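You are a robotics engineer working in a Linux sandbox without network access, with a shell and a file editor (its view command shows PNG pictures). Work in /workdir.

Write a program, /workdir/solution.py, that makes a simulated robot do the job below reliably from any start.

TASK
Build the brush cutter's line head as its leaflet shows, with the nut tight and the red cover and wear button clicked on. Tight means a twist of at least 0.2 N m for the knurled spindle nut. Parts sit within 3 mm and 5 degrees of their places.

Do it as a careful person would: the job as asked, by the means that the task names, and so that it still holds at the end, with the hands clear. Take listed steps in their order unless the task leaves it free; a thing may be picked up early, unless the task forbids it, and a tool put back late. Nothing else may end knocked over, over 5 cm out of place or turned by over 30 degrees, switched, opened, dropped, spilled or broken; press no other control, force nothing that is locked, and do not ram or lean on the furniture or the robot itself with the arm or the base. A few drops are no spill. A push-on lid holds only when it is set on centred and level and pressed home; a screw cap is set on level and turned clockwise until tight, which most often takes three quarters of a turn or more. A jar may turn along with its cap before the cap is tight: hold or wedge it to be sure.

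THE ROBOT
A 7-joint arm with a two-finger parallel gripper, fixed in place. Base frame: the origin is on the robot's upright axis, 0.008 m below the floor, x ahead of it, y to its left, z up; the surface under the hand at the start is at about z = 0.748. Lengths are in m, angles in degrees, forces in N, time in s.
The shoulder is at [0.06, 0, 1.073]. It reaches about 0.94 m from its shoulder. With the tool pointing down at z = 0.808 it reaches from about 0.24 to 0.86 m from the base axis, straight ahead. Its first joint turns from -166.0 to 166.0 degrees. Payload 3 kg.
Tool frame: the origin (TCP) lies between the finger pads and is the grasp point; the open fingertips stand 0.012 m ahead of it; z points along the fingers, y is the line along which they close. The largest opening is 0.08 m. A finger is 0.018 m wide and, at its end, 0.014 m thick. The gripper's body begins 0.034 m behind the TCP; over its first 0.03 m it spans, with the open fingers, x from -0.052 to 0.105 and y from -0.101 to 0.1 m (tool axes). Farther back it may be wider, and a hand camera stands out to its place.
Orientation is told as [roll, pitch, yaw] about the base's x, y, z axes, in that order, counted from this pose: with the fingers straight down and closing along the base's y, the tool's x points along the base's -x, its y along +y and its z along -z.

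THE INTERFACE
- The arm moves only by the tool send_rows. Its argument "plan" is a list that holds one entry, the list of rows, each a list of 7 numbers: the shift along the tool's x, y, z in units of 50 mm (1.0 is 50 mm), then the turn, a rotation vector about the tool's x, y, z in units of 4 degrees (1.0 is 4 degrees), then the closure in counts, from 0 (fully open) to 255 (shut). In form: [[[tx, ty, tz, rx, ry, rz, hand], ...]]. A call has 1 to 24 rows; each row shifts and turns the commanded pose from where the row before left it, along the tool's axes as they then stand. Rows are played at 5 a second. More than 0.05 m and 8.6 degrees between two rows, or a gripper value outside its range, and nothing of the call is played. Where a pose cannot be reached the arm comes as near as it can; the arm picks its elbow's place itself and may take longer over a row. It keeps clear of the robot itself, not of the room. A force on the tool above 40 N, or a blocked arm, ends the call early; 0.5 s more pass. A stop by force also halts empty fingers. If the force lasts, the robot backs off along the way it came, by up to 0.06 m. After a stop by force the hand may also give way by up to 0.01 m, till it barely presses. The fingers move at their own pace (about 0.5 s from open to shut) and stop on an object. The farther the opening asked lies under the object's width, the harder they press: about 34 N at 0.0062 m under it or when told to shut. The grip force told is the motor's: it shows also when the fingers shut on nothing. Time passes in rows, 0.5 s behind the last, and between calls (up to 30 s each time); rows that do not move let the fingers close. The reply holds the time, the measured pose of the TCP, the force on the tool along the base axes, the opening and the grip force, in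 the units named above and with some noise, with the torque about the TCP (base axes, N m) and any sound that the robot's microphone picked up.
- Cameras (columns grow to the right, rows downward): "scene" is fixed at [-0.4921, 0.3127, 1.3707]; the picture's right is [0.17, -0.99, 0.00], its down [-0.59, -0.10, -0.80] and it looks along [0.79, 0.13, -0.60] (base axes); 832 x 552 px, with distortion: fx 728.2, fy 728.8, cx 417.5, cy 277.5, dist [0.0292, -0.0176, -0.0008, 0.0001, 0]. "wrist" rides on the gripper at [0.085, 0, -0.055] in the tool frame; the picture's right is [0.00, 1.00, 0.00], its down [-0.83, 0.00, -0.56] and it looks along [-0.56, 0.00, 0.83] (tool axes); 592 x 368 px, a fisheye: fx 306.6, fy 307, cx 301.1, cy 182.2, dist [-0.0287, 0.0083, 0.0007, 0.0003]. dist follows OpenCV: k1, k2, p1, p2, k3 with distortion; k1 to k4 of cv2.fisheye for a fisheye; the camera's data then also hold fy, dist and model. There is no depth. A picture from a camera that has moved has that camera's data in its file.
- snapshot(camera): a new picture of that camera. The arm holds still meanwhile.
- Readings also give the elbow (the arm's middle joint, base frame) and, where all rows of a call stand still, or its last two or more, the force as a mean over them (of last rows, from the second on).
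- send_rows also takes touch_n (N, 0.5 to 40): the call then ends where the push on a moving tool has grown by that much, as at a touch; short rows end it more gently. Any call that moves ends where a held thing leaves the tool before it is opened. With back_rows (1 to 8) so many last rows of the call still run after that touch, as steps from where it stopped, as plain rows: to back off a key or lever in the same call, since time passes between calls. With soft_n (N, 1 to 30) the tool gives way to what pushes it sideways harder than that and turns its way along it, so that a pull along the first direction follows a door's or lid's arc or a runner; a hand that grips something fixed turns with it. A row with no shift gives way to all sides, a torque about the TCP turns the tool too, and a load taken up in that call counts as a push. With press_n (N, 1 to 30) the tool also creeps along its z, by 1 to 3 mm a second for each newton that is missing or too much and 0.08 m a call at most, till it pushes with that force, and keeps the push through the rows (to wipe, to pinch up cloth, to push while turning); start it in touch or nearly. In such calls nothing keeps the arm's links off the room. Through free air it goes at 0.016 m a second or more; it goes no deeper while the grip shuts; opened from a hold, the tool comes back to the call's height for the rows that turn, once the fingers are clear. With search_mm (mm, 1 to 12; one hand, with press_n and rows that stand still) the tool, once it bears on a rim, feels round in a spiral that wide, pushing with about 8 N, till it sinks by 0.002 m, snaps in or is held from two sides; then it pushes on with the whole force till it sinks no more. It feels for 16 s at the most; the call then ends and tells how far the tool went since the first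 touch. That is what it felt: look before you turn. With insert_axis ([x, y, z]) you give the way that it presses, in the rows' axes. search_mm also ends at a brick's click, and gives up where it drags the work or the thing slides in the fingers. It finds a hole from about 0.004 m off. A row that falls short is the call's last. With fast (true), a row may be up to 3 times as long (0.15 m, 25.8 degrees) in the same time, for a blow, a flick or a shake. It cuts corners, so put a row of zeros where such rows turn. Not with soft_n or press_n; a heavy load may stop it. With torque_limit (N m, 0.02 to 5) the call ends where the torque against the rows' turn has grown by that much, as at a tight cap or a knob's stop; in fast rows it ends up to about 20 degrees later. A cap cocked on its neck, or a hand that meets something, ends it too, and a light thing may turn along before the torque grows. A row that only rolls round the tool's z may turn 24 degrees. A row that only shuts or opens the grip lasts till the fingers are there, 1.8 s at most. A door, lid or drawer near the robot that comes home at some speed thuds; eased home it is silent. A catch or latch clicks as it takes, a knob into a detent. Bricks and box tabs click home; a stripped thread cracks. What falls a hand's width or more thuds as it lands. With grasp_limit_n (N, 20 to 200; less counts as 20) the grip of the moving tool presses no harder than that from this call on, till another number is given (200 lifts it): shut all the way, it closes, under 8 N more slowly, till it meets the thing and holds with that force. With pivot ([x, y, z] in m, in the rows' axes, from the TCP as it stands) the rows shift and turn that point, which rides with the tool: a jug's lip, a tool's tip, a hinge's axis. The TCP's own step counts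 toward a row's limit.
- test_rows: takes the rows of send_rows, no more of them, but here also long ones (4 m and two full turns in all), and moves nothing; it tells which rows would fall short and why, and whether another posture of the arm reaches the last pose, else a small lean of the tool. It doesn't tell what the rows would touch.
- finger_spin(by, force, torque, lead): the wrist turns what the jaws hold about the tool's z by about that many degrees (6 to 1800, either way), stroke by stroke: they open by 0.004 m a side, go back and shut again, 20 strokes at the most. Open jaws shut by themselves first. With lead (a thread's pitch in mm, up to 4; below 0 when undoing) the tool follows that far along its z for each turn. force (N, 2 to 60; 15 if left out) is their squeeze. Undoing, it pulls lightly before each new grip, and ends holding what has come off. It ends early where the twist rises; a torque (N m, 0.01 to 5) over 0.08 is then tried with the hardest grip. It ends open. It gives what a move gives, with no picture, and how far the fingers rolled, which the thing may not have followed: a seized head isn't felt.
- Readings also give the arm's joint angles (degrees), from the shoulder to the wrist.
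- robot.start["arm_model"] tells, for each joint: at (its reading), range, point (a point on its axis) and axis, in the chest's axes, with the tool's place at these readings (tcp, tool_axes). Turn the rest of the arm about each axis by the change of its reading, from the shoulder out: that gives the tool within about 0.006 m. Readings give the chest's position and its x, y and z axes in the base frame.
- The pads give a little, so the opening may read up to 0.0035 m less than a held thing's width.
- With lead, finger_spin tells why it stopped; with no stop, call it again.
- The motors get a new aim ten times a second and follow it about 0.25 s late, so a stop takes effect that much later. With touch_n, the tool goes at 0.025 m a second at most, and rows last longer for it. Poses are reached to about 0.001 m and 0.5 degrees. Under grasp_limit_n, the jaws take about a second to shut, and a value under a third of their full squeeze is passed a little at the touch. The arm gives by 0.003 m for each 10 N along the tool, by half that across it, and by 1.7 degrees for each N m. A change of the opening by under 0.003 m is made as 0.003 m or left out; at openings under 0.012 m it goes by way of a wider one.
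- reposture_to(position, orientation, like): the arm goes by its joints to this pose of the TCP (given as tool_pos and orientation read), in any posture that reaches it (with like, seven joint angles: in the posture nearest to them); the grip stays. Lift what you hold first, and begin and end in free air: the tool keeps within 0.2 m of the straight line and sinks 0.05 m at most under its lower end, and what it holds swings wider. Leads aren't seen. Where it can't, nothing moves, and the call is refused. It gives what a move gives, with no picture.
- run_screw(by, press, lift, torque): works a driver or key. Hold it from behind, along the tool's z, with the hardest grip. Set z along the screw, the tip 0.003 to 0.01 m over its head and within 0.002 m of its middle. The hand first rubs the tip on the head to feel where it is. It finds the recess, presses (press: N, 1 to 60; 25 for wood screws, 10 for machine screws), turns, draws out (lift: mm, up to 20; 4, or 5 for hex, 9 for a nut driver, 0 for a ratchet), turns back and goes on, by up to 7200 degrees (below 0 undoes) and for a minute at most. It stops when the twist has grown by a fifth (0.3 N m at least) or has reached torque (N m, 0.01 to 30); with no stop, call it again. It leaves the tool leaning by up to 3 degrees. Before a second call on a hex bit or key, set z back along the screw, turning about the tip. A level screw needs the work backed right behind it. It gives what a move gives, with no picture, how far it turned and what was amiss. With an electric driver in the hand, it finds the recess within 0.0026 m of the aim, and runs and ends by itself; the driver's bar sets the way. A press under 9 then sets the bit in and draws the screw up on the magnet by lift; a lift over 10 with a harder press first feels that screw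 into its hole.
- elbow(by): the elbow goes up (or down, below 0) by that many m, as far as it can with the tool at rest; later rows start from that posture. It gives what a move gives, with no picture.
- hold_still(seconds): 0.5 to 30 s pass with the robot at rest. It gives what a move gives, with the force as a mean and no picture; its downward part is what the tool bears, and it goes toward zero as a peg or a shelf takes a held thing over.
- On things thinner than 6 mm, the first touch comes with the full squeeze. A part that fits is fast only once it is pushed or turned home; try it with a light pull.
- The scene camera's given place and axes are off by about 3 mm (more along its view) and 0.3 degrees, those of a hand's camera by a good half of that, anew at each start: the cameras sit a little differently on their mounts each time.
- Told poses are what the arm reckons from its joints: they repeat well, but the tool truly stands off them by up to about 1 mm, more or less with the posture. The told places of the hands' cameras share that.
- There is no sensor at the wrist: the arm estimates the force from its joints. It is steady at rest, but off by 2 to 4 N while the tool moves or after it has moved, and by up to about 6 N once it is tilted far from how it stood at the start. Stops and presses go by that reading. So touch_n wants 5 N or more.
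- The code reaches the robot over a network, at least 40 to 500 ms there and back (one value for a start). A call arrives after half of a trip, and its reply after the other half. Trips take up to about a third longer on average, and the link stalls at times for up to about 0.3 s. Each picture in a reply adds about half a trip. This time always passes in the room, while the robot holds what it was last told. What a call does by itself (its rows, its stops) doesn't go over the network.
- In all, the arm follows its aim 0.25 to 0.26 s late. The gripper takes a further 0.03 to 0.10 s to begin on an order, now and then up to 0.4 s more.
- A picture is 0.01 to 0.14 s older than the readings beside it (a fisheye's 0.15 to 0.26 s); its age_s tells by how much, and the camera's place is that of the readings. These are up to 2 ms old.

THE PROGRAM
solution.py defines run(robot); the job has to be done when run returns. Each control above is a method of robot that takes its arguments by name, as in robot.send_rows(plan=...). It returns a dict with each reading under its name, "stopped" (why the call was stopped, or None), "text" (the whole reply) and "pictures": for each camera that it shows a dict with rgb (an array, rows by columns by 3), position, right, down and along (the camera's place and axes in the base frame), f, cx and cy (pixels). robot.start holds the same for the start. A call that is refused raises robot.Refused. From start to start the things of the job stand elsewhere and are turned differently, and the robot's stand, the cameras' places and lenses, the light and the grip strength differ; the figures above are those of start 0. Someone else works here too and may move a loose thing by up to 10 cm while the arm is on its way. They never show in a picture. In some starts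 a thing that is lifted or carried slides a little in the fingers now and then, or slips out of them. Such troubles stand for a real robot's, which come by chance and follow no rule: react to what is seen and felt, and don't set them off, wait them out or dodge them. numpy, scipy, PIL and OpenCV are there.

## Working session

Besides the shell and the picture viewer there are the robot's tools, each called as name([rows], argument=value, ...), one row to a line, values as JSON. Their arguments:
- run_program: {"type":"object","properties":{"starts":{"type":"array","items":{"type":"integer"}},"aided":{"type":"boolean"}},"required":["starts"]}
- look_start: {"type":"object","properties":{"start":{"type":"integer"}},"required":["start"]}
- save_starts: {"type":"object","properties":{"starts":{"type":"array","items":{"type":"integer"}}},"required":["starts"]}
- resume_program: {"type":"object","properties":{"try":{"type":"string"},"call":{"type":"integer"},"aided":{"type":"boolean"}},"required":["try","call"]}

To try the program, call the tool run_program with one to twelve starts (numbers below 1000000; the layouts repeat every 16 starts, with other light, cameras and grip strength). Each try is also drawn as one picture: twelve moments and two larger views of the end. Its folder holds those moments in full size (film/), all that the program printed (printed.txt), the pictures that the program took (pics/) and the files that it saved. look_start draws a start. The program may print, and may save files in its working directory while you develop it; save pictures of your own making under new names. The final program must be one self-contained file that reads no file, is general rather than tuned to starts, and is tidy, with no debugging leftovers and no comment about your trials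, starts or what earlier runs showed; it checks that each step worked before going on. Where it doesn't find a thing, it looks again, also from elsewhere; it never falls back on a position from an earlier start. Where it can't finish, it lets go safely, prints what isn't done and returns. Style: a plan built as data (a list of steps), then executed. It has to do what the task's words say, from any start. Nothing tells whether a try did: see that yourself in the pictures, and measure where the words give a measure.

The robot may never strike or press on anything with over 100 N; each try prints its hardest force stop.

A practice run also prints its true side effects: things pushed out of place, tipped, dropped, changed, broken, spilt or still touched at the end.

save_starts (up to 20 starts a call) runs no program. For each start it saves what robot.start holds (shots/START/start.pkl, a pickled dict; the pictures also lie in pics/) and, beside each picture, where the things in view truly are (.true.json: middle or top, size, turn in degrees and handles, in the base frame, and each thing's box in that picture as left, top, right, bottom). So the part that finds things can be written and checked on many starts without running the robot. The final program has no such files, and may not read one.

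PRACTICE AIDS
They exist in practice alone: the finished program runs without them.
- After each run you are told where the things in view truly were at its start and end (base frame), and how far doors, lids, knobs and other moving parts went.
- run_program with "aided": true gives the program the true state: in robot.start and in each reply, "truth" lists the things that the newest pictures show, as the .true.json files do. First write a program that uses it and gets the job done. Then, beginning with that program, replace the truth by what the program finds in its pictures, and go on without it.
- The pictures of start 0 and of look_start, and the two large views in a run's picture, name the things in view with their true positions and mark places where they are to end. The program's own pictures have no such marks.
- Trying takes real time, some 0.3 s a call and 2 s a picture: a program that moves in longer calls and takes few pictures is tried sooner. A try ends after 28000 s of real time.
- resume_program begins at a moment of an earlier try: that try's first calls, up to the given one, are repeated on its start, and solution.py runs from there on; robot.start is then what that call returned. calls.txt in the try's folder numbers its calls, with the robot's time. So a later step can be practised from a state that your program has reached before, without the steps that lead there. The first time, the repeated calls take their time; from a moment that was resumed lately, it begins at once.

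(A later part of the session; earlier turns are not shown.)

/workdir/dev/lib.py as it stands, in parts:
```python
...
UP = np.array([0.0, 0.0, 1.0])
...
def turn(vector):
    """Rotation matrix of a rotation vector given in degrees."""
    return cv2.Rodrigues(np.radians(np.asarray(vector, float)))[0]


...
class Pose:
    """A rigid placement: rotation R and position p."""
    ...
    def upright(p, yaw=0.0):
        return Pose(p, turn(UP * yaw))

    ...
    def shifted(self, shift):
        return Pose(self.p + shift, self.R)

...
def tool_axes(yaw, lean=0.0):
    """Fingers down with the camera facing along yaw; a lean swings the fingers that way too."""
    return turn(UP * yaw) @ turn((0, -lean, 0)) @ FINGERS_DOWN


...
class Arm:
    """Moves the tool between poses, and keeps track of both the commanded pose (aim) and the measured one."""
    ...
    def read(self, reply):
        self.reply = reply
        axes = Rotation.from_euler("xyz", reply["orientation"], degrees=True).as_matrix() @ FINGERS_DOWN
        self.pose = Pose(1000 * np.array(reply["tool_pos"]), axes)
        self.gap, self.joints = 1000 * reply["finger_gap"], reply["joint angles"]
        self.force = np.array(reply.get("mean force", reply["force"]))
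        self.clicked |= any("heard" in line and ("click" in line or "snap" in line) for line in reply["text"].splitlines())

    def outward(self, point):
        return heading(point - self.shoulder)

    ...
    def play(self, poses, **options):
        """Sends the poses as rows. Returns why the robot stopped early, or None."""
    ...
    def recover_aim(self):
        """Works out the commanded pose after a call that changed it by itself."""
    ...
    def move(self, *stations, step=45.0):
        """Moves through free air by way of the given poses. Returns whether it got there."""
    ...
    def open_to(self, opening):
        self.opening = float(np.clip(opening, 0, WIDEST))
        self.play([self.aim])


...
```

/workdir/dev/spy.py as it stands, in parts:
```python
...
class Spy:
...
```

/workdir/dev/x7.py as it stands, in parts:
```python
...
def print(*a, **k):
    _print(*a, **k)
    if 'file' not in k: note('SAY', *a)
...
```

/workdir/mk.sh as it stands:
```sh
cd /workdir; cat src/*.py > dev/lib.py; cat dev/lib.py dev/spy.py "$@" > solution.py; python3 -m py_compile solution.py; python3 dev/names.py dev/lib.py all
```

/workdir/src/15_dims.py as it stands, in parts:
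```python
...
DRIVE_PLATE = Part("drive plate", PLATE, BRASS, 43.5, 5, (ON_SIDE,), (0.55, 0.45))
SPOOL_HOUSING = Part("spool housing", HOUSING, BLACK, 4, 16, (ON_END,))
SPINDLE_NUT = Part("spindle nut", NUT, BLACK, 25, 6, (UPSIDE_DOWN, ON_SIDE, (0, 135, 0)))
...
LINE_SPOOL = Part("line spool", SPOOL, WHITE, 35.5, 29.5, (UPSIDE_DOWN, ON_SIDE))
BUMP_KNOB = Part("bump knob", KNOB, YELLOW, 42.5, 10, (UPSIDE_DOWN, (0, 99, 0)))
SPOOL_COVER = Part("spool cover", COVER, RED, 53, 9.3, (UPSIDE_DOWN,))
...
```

```bash
cd /workdir; grep -B2 -A1 'passed its limit' runs/049_start727185/log.txt | cut -c1-220; head -12 runs/049_start727185/log.txt | cut -c1-200
```

```text
#128 336s  plan=2 [432.7, 484.0, 773.0] [-0.2, 0.2, 16.3] F [0.7, -0.9, -1.9] Tz -0.05 g 19.8 0 J [37, 40, 16, 111, -19, 32, 48]
#129 337s  plan=1 [432.7, 484.0, 773.0] [-0.2, 0.2, 16.3] F [0.6, -0.9, -1.8] Tz -0.04 g 5.8 0 J [37, 40, 16, 111, -19, 32, 48]
#130 338s  plan=1 [432.6, 484.1, 773.2] [-0.2, 0.2, 16.3] F [1.0, 0.1, -1.1] Tz 0.02 g 4.2 0 J [36, 40, 16, 111, -19, 32, 48] stopped in row 1: the force on the tool passed its limit at 40 N
#131 339s  plan=1 grasp_limit_n=200 [432.6, 484.1, 773.1] [-0.2, 0.2, 16.3] F [0.6, -0.1, -1.7] Tz 0.0 g 20.2 0 J [36, 40, 16, 111, -19, 32, 48]
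--
#244 449s  plan=1 grasp_limit_n=200 [433.3, 483.6, 773.1] [0.3, 0.0, 16.9] F [0.2, -0.5, -0.3] Tz -0.12 g 19.8 0 J [36, 39, 15, 112, -18, 31, 48]
#245 450s  plan=2 [433.3, 482.8, 773.4] [0.3, 0.0, 16.9] F [0.6, 0.2, -0.4] Tz -0.09 g 19.8 0 J [36, 39, 15, 112, -18, 31, 48]
#246 451s  plan=1 grasp_limit_n=60 [433.3, 483.0, 773.5] [0.3, -0.2, 16.8] F [-0.6, 0.0, -0.5] Tz -0.04 g 4.2 1 J [37, 39, 15, 112, -19, 31, 48] stopped in row 1: the force on the tool passed its limit at 40 N
#247 452s  plan=1 grasp_limit_n=200 [433.2, 483.1, 773.5] [0.3, -0.2, 16.8] F [-0.6, 0.0, -0.5] Tz -0.05 g 20.2 0 J [37, 39, 15, 112, -19, 31, 48]
--
#511 710s  plan=1 grasp_limit_n=200 [433.4, 483.5, 772.4] [-0.1, -0.2, 17.8] F [0.1, -0.2, -0.6] Tz 0.0 g 19.8 0 J [38, 39, 14, 112, -18, 31, 46]
#512 711s  plan=2 [432.4, 484.7, 772.6] [-0.1, -0.2, 17.8] F [-0.1, 1.1, -0.5] Tz 0.07 g 19.8 0 J [38, 39, 14, 112, -18, 31, 47]
#513 712s  plan=1 [433.1, 484.5, 773.6] [-0.1, -0.1, 18.3] F [1.3, -0.3, -1.7] Tz 0.01 g 3.8 39 J [38, 39, 14, 112, -18, 31, 46] stopped in row 1: the force on the tool passed its limit at 60 N
#514 713s  plan=1 grasp_limit_n=200 [433.1, 484.5, 774.0] [-0.1, -0.1, 18.3] F [1.4, -1.3, -0.6] Tz 0.06 g 19.8 0 J [38, 39, 14, 112, -18, 32, 46]
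--
#644 840s  plan=1 grasp_limit_n=200 [433.3, 482.8, 773.0] [0.0, 0.1, 17.9] F [0.8, 0.2, 0.0] Tz -0.1 g 19.8 0 J [38, 39, 14, 112, -17, 31, 46]
#645 842s  plan=2 [433.2, 483.9, 772.9] [0.0, 0.1, 17.4] F [1.2, -0.3, 0.2] Tz -0.01 g 19.8 0 J [38, 39, 14, 111, -17, 31, 46]
#646 842s  plan=1 grasp_limit_n=60 [433.2, 484.2, 773.2] [0.1, 0.0, 17.3] F [1.0, -0.1, -0.6] Tz -0.03 g 4.2 1 J [38, 39, 14, 112, -17, 31, 46] stopped in row 1: the force on the tool passed its limit at 53 N
#647 843s  plan=1 grasp_limit_n=200 [433.0, 484.1, 773.0] [0.1, 0.0, 17.3] F [0.9, 0.1, -1.8] Tz -0.02 g 20.2 0 J [38, 39, 14, 112, -17, 31, 46]
#1 211s  plan=1 grasp_limit_n=200 [433.1, 483.8, 773.2] [-0.1, 0.0, 17.9] F [1.0, 0.1, -0.1] Tz -0.07 g 20.6 0 J [37, 39, 15, 112, -18, 32, 47]
#2 212s  plan=2 [433.2, 483.7, 773.2] [-0.1, 0.0, 16.5] F [1.4, 0.0, 0.3] Tz -0.07 g 20.6 0 J [37, 39, 15, 112, -18, 32, 48]
#3 213s  plan=1 [433.1, 483.7, 773.4] [-0.2, 0.0, 16.5] F [0.4, 0.3, 1.1] Tz -0.1 g 3.8 39 J [37, 39, 15, 112, -18, 32, 48]
#4 214s  plan=1 grasp_limit_n=200 [433.2, 483.5, 773.4] [0.2, -0.2, 16.5] F [1.2, -0.1, -1.0] Tz -0.08 g 19.8 0 J [37, 39, 15, 112, -18, 31, 48]
#5 215s  plan=2 [433.2, 483.5, 773.4] [0.2, -0.2, 16.5] F [1.2, -0.2, -1.0] Tz -0.09 g 19.8 0 J [37, 39, 15, 112, -18, 31, 48]
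#6 216s  plan=1 grasp_limit_n=60 [433.3, 482.7, 773.7] [0.1, -0.2, 16.5] F [0.7, -0.2, -0.1] Tz -0.03 g 4.0 40 J [37, 39, 15, 112, -18, 31, 48]
#7 217s  plan=1 grasp_limit_n=200 [433.0, 482.5, 772.4] [0.1, -0.2, 16.0] F [1.0, -1.1, -0.7] Tz -0.13 g 20.0 0 J [37, 39, 15, 112, -18, 31, 48]
#8 218s  plan=2 [433.2, 483.2, 772.6] [0.1, -0.2, 18.0] F [1.2, -1.2, -0.5] Tz -0.02 g 20.0 0 J [37, 39, 15, 112, -18, 31, 46]
#9 219s  plan=1 [433.2, 483.3, 772.7] [0.1, -0.2, 18.0] F [1.2, -1.2, -0.6] Tz -0.03 g 5.9 0 J [37, 39, 15, 112, -18, 31, 46]
#10 220s  plan=1 [433.2, 483.3, 772.7] [0.0, -0.2, 18.0] F [1.1, -1.1, -0.5] Tz -0.03 g 4.0 38 J [37, 39, 15, 112, -18, 31, 47]
#11 221s  plan=1 grasp_limit_n=200 [433.2, 483.3, 772.7] [0.0, -0.2, 18.0] F [1.2, -1.2, -0.5] Tz -0.02 g 20.0 0 J [37, 39, 15, 112, -18, 31, 47]
#12 222s  plan=2 [432.2, 484.3, 772.7] [0.0, -0.2, 18.0] F [0.3, -1.5, -0.3] Tz -0.16 g 20.0 0 J [37, 39, 15, 112, -18, 31, 47]
```

```bash
cd /workdir; cat > dev/x20.py <<'EOF'
import re
def run(robot):
    s=Spy(robot); a=Arm(s); a.opening=20; base=a.pose; rng=np.random.default_rng(2)
    res={k:[] for k in (-4,-2,0,2,4,6)}
    for n in range(50):
        for kind in res:
            a.opening=14
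            t=base@Pose.upright((rng.uniform(-1,1),rng.uniform(-1.2,1.2),-kind+rng.uniform(-.7,.7)),rng.uniform(-2,2))
            a.play([a.aim,a.aim,t,t]); z=a.pose.p[2]
            a.opening=0
            st=a.play([a.aim.shifted(-0.03*k*UP) for k in range(1,5)],touch_n=10) or ''
            m=re.search(r'passed its limit at (\d+)',st)
            res[kind].append((int(m[1]) if m else 10*bool(st),round(a.pose.p[2]-z,1)))
    for k,v in res.items(): print(k,[x[0] for x in v if x[0]], np.percentile([x[1] for x in v],[0,10,50,90,100]))
EOF
sh mk.sh dev/x20.py
```

```text
unused local seat in press_home
```

resume_program(try="048_start727185", call=108)

```text
start 727185: the program ran to its end; ended at 1180 s after 600 calls; force stops 10, the hardest at 46 N; side effects: none; picture: runs/050_start727185/film.png
truly, at the start (base frame, m): grass cup middle [0.359, 0.21, 0.751], turned 140.0 degrees; drive plate middle [0.312, 0.525, 0.751], turned 10.0 degrees; spool housing middle [0.448, 0.438, 0.763], turned -27.0 degrees; line eyelet middle [0.38, 0.509, 0.754], turned -26.0 degrees; line eyelet middle [0.474, 0.187, 0.754], turned -139.0 degrees; bump spring middle [0.548, 0.022, 0.755], turned 152.0 degrees; wound line spool middle [0.599, 0.132, 0.764], turned -33.0 degrees; bump knob middle [0.688, 0.032, 0.759], turned 11.0 degrees; knurled spindle nut middle [0.254, 0.298, 0.756], turned 54.0 degrees; spool cover middle [0.775, 0.141, 0.755], turned -144.0 degrees; wear button middle [0.553, 0.407, 0.752], turned -36.0 degrees; base gasket middle [0.723, -0.084, 0.761], turned -42.0 degrees; copper head gasket middle [0.79, -0.144, 0.761], turned -42.0 degrees
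truly, at the end (base frame, m): grass cup middle [0.497, 0.278, 0.801], turned 128.0 degrees; drive plate middle [0.497, 0.278, 0.804], turned -41.0 degrees; spool housing middle [0.435, 0.469, 0.763], turned -26.0 degrees; line eyelet middle [0.38, 0.509, 0.754], turned -26.0 degrees; line eyelet middle [0.507, 0.109, 0.754], turned 142.0 degrees; bump spring middle [0.548, 0.022, 0.755], turned 152.0 degrees; wound line spool middle [0.599, 0.132, 0.764], turned -33.0 degrees; bump knob middle [0.688, 0.032, 0.759], turned 11.0 degrees; knurled spindle nut middle [0.254, 0.298, 0.756], turned 54.0 degrees; spool cover middle [0.775, 0.141, 0.755], turned -144.0 degrees; wear button middle [0.553, 0.407, 0.752], turned -36.0 degrees; line head leaflet middle [0.682, 0.485, 0.878], turned -40.0 degrees
-4 [] [-0.7 -0.1  0.   0.2  0.3]
-2 [] [-0.6  -0.1   0.    0.21  0.5 ]
0 [] [-0.4 -0.1  0.   0.3  1. ]
2 [] [-0.5  -0.1   0.    0.11  0.4 ]
4 [] [-0.4 -0.1  0.   0.1  1.2]
6 [] [-0.2 -0.1  0.   0.1  0.5]
```

```bash
cd /workdir; grep -c . runs/050_start727185/log.txt; grep 'stopped' runs/050_start727185/log.txt | sed -E 's/ J \[[^]]*\]//; s/the force on the tool passed its limit//' | cut -c1-190 | head -24; sed -n 1,8p runs/050_start727185/log.txt | cut -c1-170
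```

```text
600
#325 718s  plan=4 [432.9, 484.8, 793.2] [0.2, 0.1, 18.5] F [0.3, -0.5, 0.1] Tz 0.0 g 14.1 0 stopped in row 4:  at 40 N
#327 722s  plan=4 [433.5, 490.0, 793.3] [1.0, -0.5, 17.9] F [0.8, -0.3, 1.4] Tz 0.05 g 14.1 0 stopped in row 4:  at 43 N
#337 741s  plan=4 [434.7, 489.9, 792.8] [1.7, -1.4, 17.7] F [0.9, -0.9, 3.7] Tz 0.01 g 13.9 0 stopped in row 4:  at 45 N
#339 745s  plan=4 [435.3, 490.7, 793.1] [1.4, -1.2, 17.0] F [1.4, 0.3, 1.4] Tz 0.04 g 13.9 1 stopped in row 4:  at 43 N
#349 766s  plan=4 [435.0, 491.8, 792.7] [1.3, -1.0, 19.2] F [1.3, -0.4, -0.1] Tz -0.05 g 14.1 0 stopped in row 4:  at 45 N
#361 791s  plan=4 [436.0, 491.3, 793.1] [1.6, -1.2, 19.2] F [1.0, -0.7, 2.7] Tz -0.06 g 13.9 0 stopped in row 4:  at 44 N
#363 795s  plan=4 [436.2, 492.3, 792.7] [1.8, -1.2, 16.9] F [0.6, -2.5, 4.4] Tz -0.05 g 13.9 0 stopped in row 4:  at 42 N
#373 815s  plan=4 [435.8, 491.8, 792.9] [1.2, -1.2, 19.2] F [0.6, 0.1, 1.1] Tz -0.13 g 13.9 0 stopped in row 4:  at 46 N
#385 840s  plan=4 [436.3, 490.7, 793.3] [1.2, -1.1, 19.0] F [-1.1, -0.9, 3.0] Tz -0.02 g 14.1 0 stopped in row 4:  at 46 N
#387 843s  plan=4 [437.1, 490.7, 793.0] [1.1, -1.2, 19.0] F [0.1, -0.6, 5.2] Tz -0.02 g 13.9 0 stopped in row 4:  at 44 N
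#1 212s  plan=4 [433.9, 483.3, 769.3] [-0.1, 0.0, 19.7] F [0.9, -0.2, -0.2] Tz 0.0 g 14.6 0 J [37, 40, 15, 111, -19, 31, 45]
#2 214s  plan=4 touch_n=10 [433.9, 483.2, 769.2] [0.0, 0.0, 19.7] F [1.0, -0.4, -0.2] Tz -0.03 g 3.8 39 J [37, 40, 15, 111, -19, 31, 45]
#3 215s  plan=4 [433.0, 484.7, 771.7] [0.0, 0.0, 19.7] F [1.8, -0.4, 0.3] Tz -0.07 g 13.9 0 J [37, 40, 15, 111, -19, 32, 45]
#4 217s  plan=4 touch_n=10 [433.1, 484.7, 771.7] [-0.1, 0.0, 19.7] F [2.0, -0.2, 0.2] Tz -0.08 g 3.8 39 J [37, 40, 15, 111, -19, 32, 45]
#5 218s  plan=4 [434.0, 484.1, 773.1] [-0.1, 0.0, 19.7] F [0.2, 0.2, -1.5] Tz -0.15 g 13.9 0 J [37, 40, 15, 111, -19, 32, 45]
#6 220s  plan=4 touch_n=10 [434.0, 484.1, 773.0] [-0.1, 0.0, 19.7] F [0.2, 0.1, -1.4] Tz -0.16 g 3.8 38 J [37, 40, 15, 111, -19, 32, 45]
#7 221s  plan=4 [433.1, 484.4, 775.8] [-0.1, 0.0, 17.8] F [1.0, -0.1, -0.2] Tz -0.07 g 13.9 0 J [37, 39, 15, 111, -18, 32, 47]
#8 223s  plan=4 touch_n=10 [433.1, 484.4, 775.7] [-0.1, 0.0, 17.8] F [0.5, 0.2, -0.2] Tz -0.13 g 3.5 38 J [37, 39, 15, 111, -18, 32, 47]
```

```bash
cd /workdir; cat > dev/x20.py <<'EOF'
import re
def run(robot):
    s=Spy(robot); a=Arm(s); a.opening=20; base=a.pose; rng=np.random.default_rng(2)
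    for kind in (0,3,6,-3):
        a.open_to(20); a.move(base.shifted(kind*UP)); out=[]; count=0
        for n in range(60):
            P=[];C=[]
            for k in range(5):
                t=base@Pose.upright((0,rng.uniform(-.8,.8),-kind),rng.uniform(-1.5,1.5)); P+=[t]*4; C+=[200,200,255,255]
            P+=[t]*2; C+=[200]*2
            rows=[r[:6]+[c] for r,c in zip(a.rows(P),C)]
            a.read(s.send_rows(plan=[rows])); a.aim=t
            m=re.search(r'stopped in row (\d+): the force on the tool passed its limit at (\d+)',a.reply['text'])
            count+=(int(m[1])+1)//4 if m else 5
            if m:
                out.append(int(m[2])); a.recover_aim(); a.open_to(20); a.move(base.shifted(kind*UP))
        print(kind,count,out)
EOF
sh mk.sh dev/x20.py
```

```text
unused local seat in press_home
```

resume_program(try="048_start727185", call=108)

```text
start 727185: the program ran to its end; ended at 1809 s after 252 calls; force stops 2, the hardest at 40 N; side effects: none; picture: runs/051_start727185/film.png
truly, at the start (base frame, m): grass cup middle [0.359, 0.21, 0.751], turned 140.0 degrees; drive plate middle [0.312, 0.525, 0.751], turned 10.0 degrees; spool housing middle [0.448, 0.438, 0.763], turned -27.0 degrees; line eyelet middle [0.38, 0.509, 0.754], turned -26.0 degrees; line eyelet middle [0.474, 0.187, 0.754], turned -139.0 degrees; bump spring middle [0.548, 0.022, 0.755], turned 152.0 degrees; wound line spool middle [0.599, 0.132, 0.764], turned -33.0 degrees; bump knob middle [0.688, 0.032, 0.759], turned 11.0 degrees; knurled spindle nut middle [0.254, 0.298, 0.756], turned 54.0 degrees; spool cover middle [0.775, 0.141, 0.755], turned -144.0 degrees; wear button middle [0.553, 0.407, 0.752], turned -36.0 degrees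; base gasket middle [0.723, -0.084, 0.761], turned -42.0 degrees; copper head gasket middle [0.79, -0.144, 0.761], turned -42.0 degrees
truly, at the end (base frame, m): grass cup middle [0.497, 0.278, 0.801], turned 128.0 degrees; drive plate middle [0.497, 0.278, 0.804], turned -41.0 degrees; spool housing middle [0.447, 0.44, 0.763], turned -26.0 degrees; line eyelet middle [0.38, 0.509, 0.754], turned -26.0 degrees; line eyelet middle [0.507, 0.109, 0.754], turned 142.0 degrees; bump spring middle [0.548, 0.022, 0.755], turned 152.0 degrees; wound line spool middle [0.599, 0.132, 0.764], turned -33.0 degrees; bump knob middle [0.688, 0.032, 0.759], turned 11.0 degrees; knurled spindle nut middle [0.254, 0.298, 0.756], turned 54.0 degrees; spool cover middle [0.775, 0.141, 0.755], turned -144.0 degrees; wear button middle [0.553, 0.407, 0.752], turned -36.0 degrees; line head leaflet middle [0.682, 0.485, 0.878], turned -40.0 degrees
0 296 [40, 40]
3 300 []
6 300 []
-3 300 []
```

```bash
cd /workdir; sed -i 's/for kind in (0,3,6,-3):/for kind in (-0.6,0,0.6,-3.6,-3,-2.4,3.4,4,4.6):/; s/range(60)/range(40)/; s/uniform(-.8,.8)/uniform(-1.3,1.3)/; s/uniform(-1.5,1.5)/uniform(-2.5,2.5)/' dev/x20.py; sh mk.sh dev/x20.py
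```

```text
unused local seat in press_home
```

resume_program(try="048_start686900", call=108)

```text
start 686900: the program ran to its end; ended at 2823 s after 388 calls; force stops 5, the hardest at 69 N; side effects: none; picture: runs/052_start686900/film.png
truly, at the start (base frame, m): grass cup middle [0.487, 0.174, 0.749], turned -179.0 degrees; drive plate middle [0.279, 0.356, 0.749], turned -85.0 degrees; spool housing middle [0.412, 0.446, 0.761], turned -104.0 degrees; line eyelet middle [0.527, 0.474, 0.752], turned -59.0 degrees; line eyelet middle [0.471, 0.551, 0.752], turned 159.0 degrees; bump spring middle [0.426, 0.293, 0.753], turned 97.0 degrees; wound line spool middle [0.613, 0.164, 0.762], turned 66.0 degrees; bump knob middle [0.737, 0.279, 0.757], turned -157.0 degrees; knurled spindle nut middle [0.437, 0.602, 0.754], turned 138.0 degrees; spool cover middle [0.83, 0.17, 0.753], turned -158.0 degrees; wear button middle [0.505, 0.273, 0.75], turned 122.0 degrees
truly, at the end (base frame, m): grass cup middle [0.565, 0.314, 0.799], turned -169.0 degrees; drive plate middle [0.564, 0.314, 0.802], turned -41.0 degrees; spool housing middle [0.412, 0.449, 0.761], turned -101.0 degrees; line eyelet middle [0.527, 0.474, 0.752], turned -59.0 degrees; line eyelet middle [0.471, 0.551, 0.752], turned 159.0 degrees; bump spring middle [0.426, 0.293, 0.753], turned 97.0 degrees; wound line spool middle [0.613, 0.164, 0.762], turned 66.0 degrees; bump knob middle [0.737, 0.279, 0.757], turned -157.0 degrees; knurled spindle nut middle [0.437, 0.602, 0.754], turned 138.0 degrees; spool cover middle [0.83, 0.17, 0.753], turned -158.0 degrees; wear button middle [0.508, 0.153, 0.75], turned 102.0 degrees; line head leaflet middle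 [0.784, 0.479, 0.875], turned -42.0 degrees
-0.6 200 [69]
0 196 [40, 40, 40]
0.6 196 [40]
-3.6 200 []
-3 200 []
-2.4 200 []
3.4 200 []
4 200 []
4.6 200 []
```

```bash
cd /workdir; sed -i 's/HOUSING, BLACK, 4, 16,/HOUSING, BLACK, 4, 13,/' src/15_dims.py; grep -n 'HOUSING, BLACK' src/15_dims.py; sed -i 's/for kind in (.*):/for kind in (-0.5,0,0.5,-3,2.5,3,3.5):/; s/a.opening=20/a.opening=58/; s/open_to(20)/open_to(58)/g; s/\[200,200,255,255\]/[70,70,255,255]/; s/\[200\]\*2/[70]*2/; s/range(40)/range(30)/' dev/x20.py; sh mk.sh dev/x20.py
```

```text
71:SPOOL_HOUSING = Part("spool housing", HOUSING, BLACK, 4, 13, (ON_END,))
unused local seat in press_home
```

resume_program(try="047_start2011", call=375)

```text
start 2011: the program ran to its end; ended at 2282 s after 232 calls; force stops 4, the hardest at 54 N; side effects: none; picture: runs/053_start2011/film.png
truly, at the start (base frame, m): grass cup middle [0.126, 0.637, 0.751], turned -66.0 degrees; drive plate middle [-0.015, 0.721, 0.751], turned -175.0 degrees; spool housing middle [0.093, 0.477, 0.763], turned -26.0 degrees; line eyelet middle [0.239, 0.461, 0.754], turned -93.0 degrees; line eyelet middle [0.044, 0.771, 0.754], turned 128.0 degrees; bump spring middle [0.37, 0.498, 0.755], turned -51.0 degrees; wound line spool middle [0.452, 0.627, 0.764], turned 119.0 degrees; bump knob middle [0.405, 0.39, 0.759], turned -128.0 degrees; knurled spindle nut middle [0.083, 0.38, 0.756], turned 27.0 degrees; spool cover middle [0.525, 0.5, 0.755], turned -173.0 degrees; wear button middle [0.324, 0.41, 0.752], turned 124.0 degrees
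truly, at the end (base frame, m): grass cup middle [0.258, 0.53, 0.801], turned -106.0 degrees; spool housing middle [0.257, 0.529, 0.828], turned 3.0 degrees; line eyelet middle [0.214, 0.526, 0.835], turned -177.0 degrees; line eyelet middle [0.302, 0.532, 0.835], turned -177.0 degrees; bump spring middle [0.257, 0.529, 0.84], turned -10.0 degrees; wound line spool middle [0.257, 0.53, 0.833], turned 129.0 degrees; bump knob middle [0.428, 0.429, 0.759], turned -104.0 degrees; spool cover middle [0.525, 0.5, 0.755], turned -173.0 degrees; wear button middle [0.324, 0.41, 0.752], turned 124.0 degrees; base gasket middle [0.668, 0.41, 0.761], turned 0.0 degrees; cylinder head middle [0.683, 0.54, 0.759], turned 0.0 degrees; line head leaflet middle [0.295, 0.808, 0.878], turned -2.0 degrees
truly, parts that move: door lever turns from 0 (shut) to 40 (open) degrees: -0 at the start, -0 to -0 on the way, -0 at the end
-0.5 142 [40, 54, 40]
0 149 [40]
0.5 150 []
-3 150 []
2.5 150 []
3 150 []
3.5 150 []
```

```bash
cd /workdir; cat > dev/x20.py <<'EOF'
import re
def run(robot):
    s=Spy(robot); a=Arm(s); a.opening=58; base=a.pose; rng=np.random.default_rng(2)
    for kind in (2.4,3,3.6,-0.3):
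        out=[]; count=0; gaps=[]
        for n in range(40):
            if n%2==0:
                b=base@Pose.upright((0,0,-kind),40 if n%4 else -40); a.open_to(62); a.move(b)
            P=[];C=[]
            for k in range(5):
                t=b@Pose.upright((0,rng.uniform(-1,1),0),rng.uniform(-2.5,2.5)); P+=[t]*4; C+=[70,70,255,255]
            rows=[r[:6]+[c] for r,c in zip(a.rows(P),C)]
            a.read(s.send_rows(plan=[rows])); a.aim=t; gaps.append(a.gap)
            m=re.search(r'stopped in row (\d+): the force on the tool passed its limit at (\d+)',a.reply['text'])
            count+=(int(m[1])+1)//4 if m else 5
            if m: out.append(int(m[2])); a.recover_aim()
        print(kind,count,out,min(gaps))
    a.open_to(62)
EOF
sh mk.sh dev/x20.py
```

```text
unused local seat in press_home
```

resume_program(try="047_start2011", call=375)

```text
start 2011: the program ran to its end; ended at 2015 s after 321 calls; force stops 1, the hardest at 40 N; side effects: none; picture: runs/054_start2011/film.png
truly, at the start (base frame, m): grass cup middle [0.126, 0.637, 0.751], turned -66.0 degrees; drive plate middle [-0.015, 0.721, 0.751], turned -175.0 degrees; spool housing middle [0.093, 0.477, 0.763], turned -26.0 degrees; line eyelet middle [0.239, 0.461, 0.754], turned -93.0 degrees; line eyelet middle [0.044, 0.771, 0.754], turned 128.0 degrees; bump spring middle [0.37, 0.498, 0.755], turned -51.0 degrees; wound line spool middle [0.452, 0.627, 0.764], turned 119.0 degrees; bump knob middle [0.405, 0.39, 0.759], turned -128.0 degrees; knurled spindle nut middle [0.083, 0.38, 0.756], turned 27.0 degrees; spool cover middle [0.525, 0.5, 0.755], turned -173.0 degrees; wear button middle [0.324, 0.41, 0.752], turned 124.0 degrees
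truly, at the end (base frame, m): spool housing middle [0.257, 0.529, 0.828], turned 3.0 degrees; line eyelet middle [0.214, 0.526, 0.835], turned -177.0 degrees; line eyelet middle [0.302, 0.532, 0.835], turned -177.0 degrees; bump spring middle [0.257, 0.529, 0.84], turned -10.0 degrees; wound line spool middle [0.257, 0.53, 0.833], turned 129.0 degrees; bump knob middle [0.406, 0.391, 0.759], turned -129.0 degrees; spool cover middle [0.525, 0.5, 0.755], turned -173.0 degrees; wear button middle [0.324, 0.41, 0.752], turned 124.0 degrees; cylinder head middle [0.683, 0.54, 0.759], turned 0.0 degrees; line head leaflet middle [0.295, 0.808, 0.878], turned -2.0 degrees
2.4 200 [] 41.4
3 200 [] 41.4
3.6 200 [] 41.4
-0.3 197 [40] 41.6
```

```bash
cd /workdir; sed -i 's/KNOB, YELLOW, 42.5, 10,/KNOB, YELLOW, 42.5, 13,/' src/15_dims.py; sh mk.sh dev/x7.py
```

```text
unused local seat in press_home
```

run_program(starts=[491448,816857,264346,683707,57580,947869,167678,121919,393040,495041,913826,261747], aided=true)

```text
start 491448: the program ran to its end; ended at 682 s after 388 calls; force stops 0; side effects: none; picture: runs/055_start491448/film.png
truly, at the start (base frame, m): grass cup middle [0.096, 0.552, 0.739], turned -94.0 degrees; drive plate middle [0.007, 0.37, 0.738], turned 83.0 degrees; spool housing middle [0.12, 0.428, 0.75], turned -5.0 degrees; line eyelet middle [0.344, 0.658, 0.742], turned 19.0 degrees; line eyelet middle [0.016, 0.629, 0.742], turned 66.0 degrees; bump spring middle [0.412, 0.6, 0.743], turned 53.0 degrees; wound line spool middle [0.513, 0.353, 0.752], turned -54.0 degrees; bump knob middle [0.202, 0.58, 0.746], turned 86.0 degrees; knurled spindle nut middle [0.478, 0.569, 0.744], turned -117.0 degrees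; spool cover middle [0.353, 0.386, 0.743], turned -170.0 degrees; wear button middle [0.472, 0.452, 0.74], turned 95.0 degrees; line head leaflet middle [0.357, 0.796, 0.865], turned -10.0 degrees
truly, at the end (base frame, m): spool housing middle [0.305, 0.52, 0.816], turned -4.0 degrees; line eyelet middle [0.261, 0.523, 0.823], turned -4.0 degrees; line eyelet middle [0.349, 0.516, 0.823], turned -4.0 degrees; bump knob middle [0.305, 0.52, 0.843], turned 141.0 degrees; spool cover middle [0.305, 0.52, 0.838], turned -166.0 degrees; wear button middle [0.305, 0.52, 0.859], turned 110.0 degrees; line head leaflet middle [0.357, 0.796, 0.865], turned -10.0 degrees
The line head is built.

start 816857: the program ran to its end; ended at 917 s after 532 calls; force stops 0; side effects: none; picture: runs/055_start816857/film.png
truly, at the start (base frame, m): grass cup middle [0.393, 0.398, 0.752], turned -129.0 degrees; drive plate middle [0.092, 0.62, 0.752], turned -52.0 degrees; spool housing middle [0.091, 0.477, 0.764], turned -35.0 degrees; line eyelet middle [-0.008, 0.409, 0.755], turned -35.0 degrees; line eyelet middle [0.115, 0.765, 0.755], turned 153.0 degrees; bump spring middle [0.202, 0.464, 0.756], turned -48.0 degrees; wound line spool middle [0.431, 0.525, 0.765], turned 154.0 degrees; bump knob middle [0.267, 0.466, 0.76], turned -81.0 degrees; knurled spindle nut middle [0.192, 0.533, 0.757], turned 87.0 degrees; spool cover middle [0.57, 0.571, 0.756], turned 168.0 degrees; wear button middle [0.492, 0.415, 0.753], turned 62.0 degrees
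truly, at the end (base frame, m): spool housing middle [0.295, 0.578, 0.829], turned -4.0 degrees; line eyelet middle [0.251, 0.581, 0.836], turned -4.0 degrees; line eyelet middle [0.339, 0.575, 0.836], turned 176.0 degrees; bump knob middle [0.295, 0.578, 0.856], turned -106.0 degrees; spool cover middle [0.295, 0.578, 0.851], turned -176.0 degrees; wear button middle [0.295, 0.578, 0.872], turned -8.0 degrees; line head leaflet middle [0.389, 0.817, 0.878], turned -6.0 degrees
Trying to fit the spindle nut: it slipped out of the fingers.
Trying to fit the line spool: it slipped out of the fingers.
Trying to fit the bump knob: it slipped out of the fingers.
Trying to fit the wear button: it slipped out of the fingers.
The line head is built.

start 264346: the program ran to its end; ended at 756 s after 382 calls; force stops 0; side effects: none; picture: runs/055_start264346/film.png
truly, at the start (base frame, m): grass cup middle [0.438, 0.259, 0.744], turned 97.0 degrees; drive plate middle [0.328, 0.269, 0.744], turned 130.0 degrees; spool housing middle [0.414, 0.427, 0.756], turned -78.0 degrees; line eyelet middle [0.317, 0.466, 0.747], turned 125.0 degrees; line eyelet middle [0.205, 0.282, 0.747], turned -172.0 degrees; bump spring middle [0.548, 0.356, 0.748], turned 65.0 degrees; wound line spool middle [0.5, 0.074, 0.757], turned 142.0 degrees; bump knob middle [0.645, 0.07, 0.752], turned -49.0 degrees; knurled spindle nut middle [0.365, 0.212, 0.749], turned -168.0 degrees; spool cover middle [0.778, 0.03, 0.748], turned 150.0 degrees; wear button middle [0.619, 0.157, 0.745], turned -146.0 degrees
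truly, at the end (base frame, m): spool housing middle [0.525, 0.226, 0.821], turned -43.0 degrees; line eyelet middle [0.493, 0.256, 0.828], turned 137.0 degrees; line eyelet middle [0.557, 0.196, 0.828], turned 137.0 degrees; bump knob middle [0.526, 0.225, 0.849], turned -34.0 degrees; spool cover middle [0.525, 0.226, 0.843], turned 175.0 degrees; wear button middle [0.526, 0.225, 0.864], turned 139.0 degrees; line head leaflet middle [0.757, 0.38, 0.871], turned -39.0 degrees
The line head is built.

start 683707: the program ran to its end; ended at 745 s after 414 calls; force stops 0; side effects: none; picture: runs/055_start683707/film.png
truly, at the start (base frame, m): grass cup middle [0.126, 0.637, 0.74], turned -66.0 degrees; drive plate middle [-0.015, 0.721, 0.74], turned -175.0 degrees; spool housing middle [0.093, 0.477, 0.752], turned -26.0 degrees; line eyelet middle [0.239, 0.461, 0.744], turned -93.0 degrees; line eyelet middle [0.044, 0.771, 0.744], turned 128.0 degrees; bump spring middle [0.37, 0.498, 0.745], turned -51.0 degrees; wound line spool middle [0.452, 0.627, 0.753], turned 119.0 degrees; bump knob middle [0.405, 0.39, 0.748], turned -128.0 degrees; knurled spindle nut middle [0.083, 0.38, 0.745], turned 27.0 degrees; spool cover middle [0.525, 0.5, 0.744], turned -173.0 degrees; wear button middle [0.325, 0.409, 0.742], turned 124.0 degrees
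truly, at the end (base frame, m): spool housing middle [0.258, 0.529, 0.817], turned 0.0 degrees; line eyelet middle [0.213, 0.529, 0.825], turned 0.0 degrees; bump knob middle [0.258, 0.53, 0.845], turned -108.0 degrees; spool cover middle [0.258, 0.529, 0.839], turned -153.0 degrees; wear button middle [0.258, 0.53, 0.861], turned 124.0 degrees; line head leaflet middle [0.295, 0.808, 0.867], turned -2.0 degrees
Trying to fit the line spool: it slipped out of the fingers.
The line head is built.

start 57580: the program ran to its end; ended at 646 s after 380 calls; force stops 0; side effects: none; picture: runs/055_start57580/film.png
truly, at the start (base frame, m): grass cup middle [0.642, 0.193, 0.746], turned -175.0 degrees; drive plate middle [0.622, 0.463, 0.746], turned 57.0 degrees; spool housing middle [0.43, 0.491, 0.758], turned -36.0 degrees; line eyelet middle [0.401, 0.356, 0.749], turned 152.0 degrees; line eyelet middle [0.292, 0.382, 0.749], turned -53.0 degrees; bump spring middle [0.559, 0.085, 0.75], turned -128.0 degrees; wound line spool middle [0.49, 0.36, 0.759], turned -67.0 degrees; bump knob middle [0.469, 0.226, 0.754], turned 125.0 degrees; knurled spindle nut middle [0.591, 0.603, 0.751], turned 23.0 degrees; spool cover middle [0.762, 0.112, 0.75], turned 112.0 degrees; wear button middle [0.685, -0.015, 0.747], turned 122.0 degrees
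truly, at the end (base frame, m): spool housing middle [0.613, 0.312, 0.823], turned -48.0 degrees; line eyelet middle [0.643, 0.279, 0.83], turned 132.0 degrees; line eyelet middle [0.584, 0.345, 0.83], turned -48.0 degrees; bump knob middle [0.613, 0.313, 0.851], turned 128.0 degrees; spool cover middle [0.613, 0.312, 0.845], turned 134.0 degrees; wear button middle [0.613, 0.313, 0.866], turned 125.0 degrees; line head leaflet middle [0.85, 0.47, 0.873], turned -46.0 degrees
truly, parts that move: door lever turns from 0 (shut) to 40 (open) degrees: -0 at the start, -0 to -0 on the way, -0 at the end
The line head is built.

start 947869: the program ran to its end; ended at 665 s after 374 calls; force stops 0; side effects: none; picture: runs/055_start947869/film.png
truly, at the start (base frame, m): grass cup middle [0.073, 0.468, 0.745], turned -60.0 degrees; drive plate middle [-0.047, 0.426, 0.744], turned -156.0 degrees; spool housing middle [0.258, 0.442, 0.756], turned 175.0 degrees; line eyelet middle [-0.071, 0.658, 0.748], turned -172.0 degrees; line eyelet middle [-0.005, 0.507, 0.748], turned 16.0 degrees; bump spring middle [0.529, 0.543, 0.749], turned -18.0 degrees; wound line spool middle [0.476, 0.445, 0.758], turned -87.0 degrees; bump knob middle [0.071, 0.633, 0.752], turned 139.0 degrees; knurled spindle nut middle [0.367, 0.505, 0.75], turned 157.0 degrees; spool cover middle [0.395, 0.655, 0.749], turned 70.0 degrees; wear button middle [0.114, 0.544, 0.746], turned -10.0 degrees
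truly, at the end (base frame, m): spool housing middle [0.227, 0.585, 0.822], turned 180.0 degrees; line eyelet middle [0.183, 0.586, 0.829], turned 179.0 degrees; line eyelet middle [0.271, 0.585, 0.829], turned -1.0 degrees; bump knob middle [0.227, 0.586, 0.849], turned 118.0 degrees; spool cover middle [0.227, 0.585, 0.844], turned 79.0 degrees; wear button middle [0.227, 0.586, 0.865], turned -1.0 degrees; line head leaflet middle [0.173, 0.839, 0.871], turned 1.0 degrees
The line head is built.

start 167678: the program ran to its end; ended at 759 s after 438 calls; force stops 0; side effects: none; picture: runs/055_start167678/film.png
truly, at the start (base frame, m): grass cup middle [0.654, 0.211, 0.748], turned 31.0 degrees; drive plate middle [0.599, 0.504, 0.747], turned 60.0 degrees; spool housing middle [0.492, 0.406, 0.759], turned 140.0 degrees; line eyelet middle [0.418, 0.356, 0.751], turned -99.0 degrees; line eyelet middle [0.797, 0.225, 0.751], turned -95.0 degrees; bump spring middle [0.509, 0.249, 0.752], turned 53.0 degrees; wound line spool middle [0.747, 0.167, 0.761], turned -122.0 degrees; bump knob middle [0.64, 0.076, 0.755], turned -21.0 degrees; knurled spindle nut middle [0.634, 0.421, 0.753], turned 69.0 degrees; spool cover middle [0.87, 0.075, 0.752], turned -5.0 degrees; wear button middle [0.866, 0.323, 0.749], turned 139.0 degrees
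truly, at the end (base frame, m): spool housing middle [0.689, 0.315, 0.825], turned 141.0 degrees; line eyelet middle [0.655, 0.343, 0.832], turned -40.0 degrees; line eyelet middle [0.723, 0.287, 0.832], turned -40.0 degrees; bump knob middle [0.689, 0.316, 0.852], turned -5.0 degrees; spool cover middle [0.689, 0.315, 0.847], turned 24.0 degrees; wear button middle [0.689, 0.316, 0.868], turned 84.0 degrees; line head leaflet middle [0.911, 0.481, 0.874], turned -39.0 degrees
The line head is built.

start 121919: the program ran to its end; ended at 650 s after 388 calls; force stops 0; side effects: none; picture: runs/055_start121919/film.png
truly, at the start (base frame, m): grass cup middle [0.563, 0.302, 0.741], turned -138.0 degrees; drive plate middle [0.487, 0.279, 0.741], turned 126.0 degrees; spool housing middle [0.514, 0.468, 0.753], turned -20.0 degrees; line eyelet middle [0.615, 0.169, 0.745], turned 53.0 degrees; line eyelet middle [0.563, 0.605, 0.745], turned -68.0 degrees; bump spring middle [0.799, 0.152, 0.746], turned -29.0 degrees; wound line spool middle [0.764, 0.253, 0.754], turned 44.0 degrees; bump knob middle [0.462, 0.356, 0.749], turned -122.0 degrees; knurled spindle nut middle [0.329, 0.428, 0.746], turned -21.0 degrees; spool cover middle [0.738, 0.057, 0.745], turned 60.0 degrees; wear button middle [0.593, 0.395, 0.743], turned -72.0 degrees
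truly, at the end (base frame, m): spool housing middle [0.654, 0.34, 0.818], turned -47.0 degrees; line eyelet middle [0.625, 0.372, 0.826], turned 133.0 degrees; line eyelet middle [0.685, 0.309, 0.826], turned -47.0 degrees; bump knob middle [0.655, 0.34, 0.846], turned -129.0 degrees; spool cover middle [0.654, 0.34, 0.84], turned 93.0 degrees; wear button middle [0.655, 0.34, 0.862], turned 31.0 degrees; line head leaflet middle [0.827, 0.496, 0.868], turned -39.0 degrees
Trying to keep the wear button in reach: it slipped out of the fingers.
The line head is built.

start 393040: the program ran to its end; ended at 10 s after 8 calls; force stops 0; side effects: none; picture: runs/055_start393040/film.png
truly, at the start (base frame, m): grass cup middle [0.237, 0.379, 0.74], turned 17.0 degrees; drive plate middle [-0.03, 0.656, 0.74], turned 68.0 degrees; spool housing middle [0.019, 0.451, 0.752], turned 132.0 degrees; line eyelet middle [0.388, 0.59, 0.744], turned 94.0 degrees; line eyelet middle [0.095, 0.751, 0.744], turned -101.0 degrees; bump spring middle [0.432, 0.426, 0.745], turned -51.0 degrees; wound line spool middle [0.354, 0.468, 0.753], turned -177.0 degrees; bump knob middle [0.53, 0.341, 0.748], turned 105.0 degrees; knurled spindle nut middle [0.146, 0.406, 0.745], turned -153.0 degrees; spool cover middle [0.499, 0.516, 0.744], turned -31.0 degrees; wear button middle [0.098, 0.597, 0.742], turned -59.0 degrees
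truly, at the end (base frame, m): grass cup middle [0.237, 0.379, 0.74], turned 17.0 degrees; drive plate middle [-0.03, 0.656, 0.74], turned 68.0 degrees; spool housing middle [0.019, 0.451, 0.752], turned 132.0 degrees; line eyelet middle [0.388, 0.59, 0.744], turned 94.0 degrees; line eyelet middle [0.095, 0.751, 0.744], turned -101.0 degrees; bump spring middle [0.432, 0.426, 0.745], turned -51.0 degrees; wound line spool middle [0.354, 0.468, 0.753], turned -177.0 degrees; bump knob middle [0.53, 0.341, 0.748], turned 105.0 degrees; knurled spindle nut middle [0.146, 0.406, 0.745], turned -153.0 degrees; spool cover middle [0.499, 0.516, 0.744], turned -31.0 degrees; wear button middle [0.098, 0.597, 0.742], turned -59.0 degrees
Trying to measure the gear head: it found no way there; nothing moved.
Trying to measure the gear head: it found no way there; nothing moved.
Not done: measure the gear head, find the parts, fit the grass cup, fit the drive plate, fit the spool housing, fit the spindle nut, check the housing under the tight nut, fit the first eyelet, fit the second eyelet, fit the bump spring, fit the line spool, fit the bump knob, fit the spool cover, fit the wear button.

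start 495041: the program ran to its end; ended at 620 s after 382 calls; force stops 0; side effects: none; picture: runs/055_start495041/film.png
truly, at the start (base frame, m): grass cup middle [0.359, 0.21, 0.756], turned 140.0 degrees; drive plate middle [0.312, 0.525, 0.755], turned 10.0 degrees; spool housing middle [0.448, 0.438, 0.767], turned -27.0 degrees; line eyelet middle [0.38, 0.509, 0.759], turned -26.0 degrees; line eyelet middle [0.474, 0.187, 0.759], turned -139.0 degrees; bump spring middle [0.548, 0.022, 0.76], turned 152.0 degrees; wound line spool middle [0.599, 0.132, 0.769], turned -33.0 degrees; bump knob middle [0.688, 0.032, 0.763], turned 11.0 degrees; knurled spindle nut middle [0.254, 0.298, 0.761], turned 54.0 degrees; spool cover middle [0.775, 0.141, 0.76], turned -144.0 degrees; wear button middle [0.553, 0.407, 0.757], turned -36.0 degrees; line head leaflet middle [0.682, 0.485, 0.882], turned -40.0 degrees; base gasket middle [0.723, -0.084, 0.765], turned -42.0 degrees; cylinder head middle [0.82, 0.003, 0.763], turned -42.0 degrees
truly, at the end (base frame, m): spool housing middle [0.497, 0.279, 0.833], turned -42.0 degrees; line eyelet middle [0.464, 0.308, 0.84], turned 139.0 degrees; bump knob middle [0.498, 0.279, 0.86], turned 39.0 degrees; spool cover middle [0.497, 0.279, 0.855], turned -126.0 degrees; wear button middle [0.498, 0.279, 0.876], turned -38.0 degrees; line head leaflet middle [0.682, 0.485, 0.882], turned -40.0 degrees
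The line head is built.

start 913826: the program ran to its end; ended at 667 s after 395 calls; force stops 0; side effects: none; picture: runs/055_start913826/film.png
truly, at the start (base frame, m): grass cup middle [0.35, 0.378, 0.744], turned 124.0 degrees; drive plate middle [0.121, 0.699, 0.744], turned 139.0 degrees; spool housing middle [0.049, 0.5, 0.756], turned -21.0 degrees; line eyelet middle [0.167, 0.621, 0.747], turned 43.0 degrees; line eyelet middle [0.158, 0.491, 0.747], turned 3.0 degrees; bump spring middle [0.465, 0.534, 0.748], turned -39.0 degrees; wound line spool middle [0.355, 0.491, 0.757], turned -135.0 degrees; bump knob middle [0.232, 0.489, 0.752], turned 21.0 degrees; knurled spindle nut middle [0.263, 0.415, 0.749], turned -14.0 degrees; spool cover middle [0.62, 0.584, 0.748], turned 160.0 degrees; wear button middle [0.509, 0.467, 0.745], turned 28.0 degrees
truly, at the end (base frame, m): spool housing middle [0.327, 0.578, 0.821], turned -1.0 degrees; line eyelet middle [0.282, 0.58, 0.828], turned -1.0 degrees; line eyelet middle [0.371, 0.577, 0.828], turned -2.0 degrees; bump knob middle [0.327, 0.579, 0.849], turned 20.0 degrees; spool cover middle [0.327, 0.578, 0.843], turned 179.0 degrees; wear button middle [0.327, 0.579, 0.864], turned 47.0 degrees; line head leaflet middle [0.408, 0.812, 0.871], turned -8.0 degrees
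The line head is built.

start 261747: the program ran to its end; ended at 683 s after 413 calls; force stops 0; side effects: none; picture: runs/055_start261747/film.png
truly, at the start (base frame, m): grass cup middle [0.448, 0.4, 0.751], turned 44.0 degrees; drive plate middle [0.387, 0.232, 0.751], turned 156.0 degrees; spool housing middle [0.278, 0.398, 0.763], turned -118.0 degrees; line eyelet middle [0.639, 0.415, 0.754], turned -159.0 degrees; line eyelet middle [0.482, 0.707, 0.754], turned 128.0 degrees; bump spring middle [0.645, 0.325, 0.755], turned -160.0 degrees; wound line spool middle [0.485, 0.261, 0.764], turned -108.0 degrees; bump knob middle [0.571, 0.105, 0.759], turned -52.0 degrees; knurled spindle nut middle [0.409, 0.577, 0.756], turned -12.0 degrees; spool cover middle [0.77, 0.16, 0.755], turned -34.0 degrees; wear button middle [0.658, 0.255, 0.752], turned 159.0 degrees
truly, at the end (base frame, m): spool housing middle [0.515, 0.345, 0.828], turned 140.0 degrees; line eyelet middle [0.482, 0.373, 0.835], turned -40.0 degrees; bump knob middle [0.516, 0.345, 0.856], turned -23.0 degrees; spool cover middle [0.515, 0.345, 0.85], turned 5.0 degrees; wear button middle [0.516, 0.345, 0.871], turned 179.0 degrees; line head leaflet middle [0.744, 0.503, 0.878], turned -44.0 degrees
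The line head is built.
```

```bash
cd /workdir; python3 dev/sum.py 055; grep -c UNWIND runs/055*/log.txt | grep -v ':0'
```

```text
57580: cup pla nut/l12 hou nut T0.41 eye p2 eye spr spo kno cov but
121919: cup pla but/l12 !it slipped out of the! S U:but[ -66. -145. 8.] tilt 0 pic 38 hou nut T0.45 eye eye spr spo kno cov but
167678: cup pla cov/l12 but/l38 hou nut T0.32 eye eye spr spo kno slid1.4 cov but
261747: cup pla eye eye/l12 spo hou nut T0.40 eye p2 eye spr spo kno cov but
264346: cup pla spr hou nut T0.32 eye eye p4 spr spo kno cov but
393040: !it found no way there;! !it found no way there;!
491448: cup pla eye hou nut T0.39 eye eye spr spo kno cov but
495041: cup slid3.1 pla eye hou nut T0.45 eye slid2.2 eye spr spo kno cov but
683707: cup pla eye/l12 eye/l30 hou nut T0.31 eye eye spr p3 spo !it slipped out of the! S U:spo[148. -3. 19.] tilt 0 pic 65 spo kno cov but
816857: cup pla hou p2 nut !it slipped out of the! S U:nut[-137. -30. 12.] tilt 180 pic 43 nut/t180/l33 nut/t90/l33 nut/t90/l33 nut T0.29 eye eye spr spo !it slipped out of the! S U:spo[138. -38. 20.] tilt 0 pic 77 spo kno !it slipped out of the! S U:kno[-19. -94. 15.] tilt 0 pic 89 kno/l22 kno cov but !it slipped out of the! S U:but[ 76. -141. 8.] tilt 180 pic 108 but/t180/l33 but/t90/l33 but
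913826: cup pla p2 spo cov/l12 hou nut T0.42 eye eye spr spo kno cov but
947869: cup pla p2 hou nut T0.37 p2 eye eye p3 spr p2 spo kno cov but
```

```bash
cd /workdir; cut -c1-170 runs/055_start393040/log.txt | head -12; cat runs/055_start393040/calls.txt; cat > dev/x20.py <<'EOF'
def run(robot):
    s=Spy(robot); a=Arm(s); a.opening=a.gap; print(a.joints, a.outward(a.pose.p))
    def tr(name,f):
        try: f(); print(name,'ok',a.joints,a.pose.p.round(1)); return True
        except robot.Refused as e: print(name,'refused',e)
    out=a.outward(a.pose.p)
    if tr('same',a.raise_elbow): return
    for r,z in ((420,100),(480,20),(540,20),(600,20)):
        a.move(Pose(a.shoulder+turn(UP*out)@(r,0,z),tool_axes(out))); print(r,z,a.joints)
        if tr('again',a.raise_elbow): return
    tr('elbow',lambda: a.read(s.elbow(by=0.2)))
    tr('again',a.raise_elbow)
EOF
sh mk.sh dev/x20.py
```

```text
#1 4s  plan=13 [-65.8, 373.4, 1114.4] [0.0, 0.2, 16.3] F [-1.4, -0.1, -0.6] Tz 0.03 g 80.1 0 J [26, -72, 56, 136, 53, 98, 45] out of reach, approached as far as the arm c
SAY Trying to measure the gear head: it found no way there; nothing moved.
#2 5s  plan=1 [-66.2, 373.4, 1114.4] [-0.1, 0.1, 16.2] F [-1.3, -0.1, -0.7] Tz 0.05 g 80.1 0 J [26, -72, 56, 136, 53, 98, 46]
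#3 6s  plan=4 [-66.5, 373.0, 1160.0] [0.0, -0.1, 16.3] F [-0.9, -0.6, -0.7] Tz -0.26 g 80.1 0 J [14, -82, 50, 129, 56, 114, 39]
#4 7s  plan=11 [-66.6, 373.0, 1159.9] [0.0, -0.1, 16.3] F [-0.8, -0.4, -0.7] Tz -0.27 g 80.1 0 J [14, -82, 50, 129, 56, 114, 39] out of reach, approached as far as the ar
SAY Trying to measure the gear head: it found no way there; nothing moved.
#5 8s  plan=1 [-66.6, 373.0, 1159.9] [0.0, -0.1, 16.3] F [-0.9, -0.6, -0.9] Tz -0.28 g 80.1 0 J [14, -82, 50, 129, 56, 114, 39]
#6 10s  plan=4 [-66.7, 373.1, 1204.5] [0.1, -0.1, 16.3] F [0.4, 0.3, -0.7] Tz -0.08 g 80.1 0 J [-1, -90, 42, 120, 61, 130, 31]
SAY Not done: measure the gear head, find the parts, fit the grass cup, fit the drive plate, fit the spool housing, fit the spindle nut, check the housing under the tight
1 3.7 s send_rows
2 4.6 s send_rows
3 6.4 s send_rows
4 7.2 s send_rows
5 8.0 s send_rows
6 9.8 s send_rows
unused local seat in press_home
```

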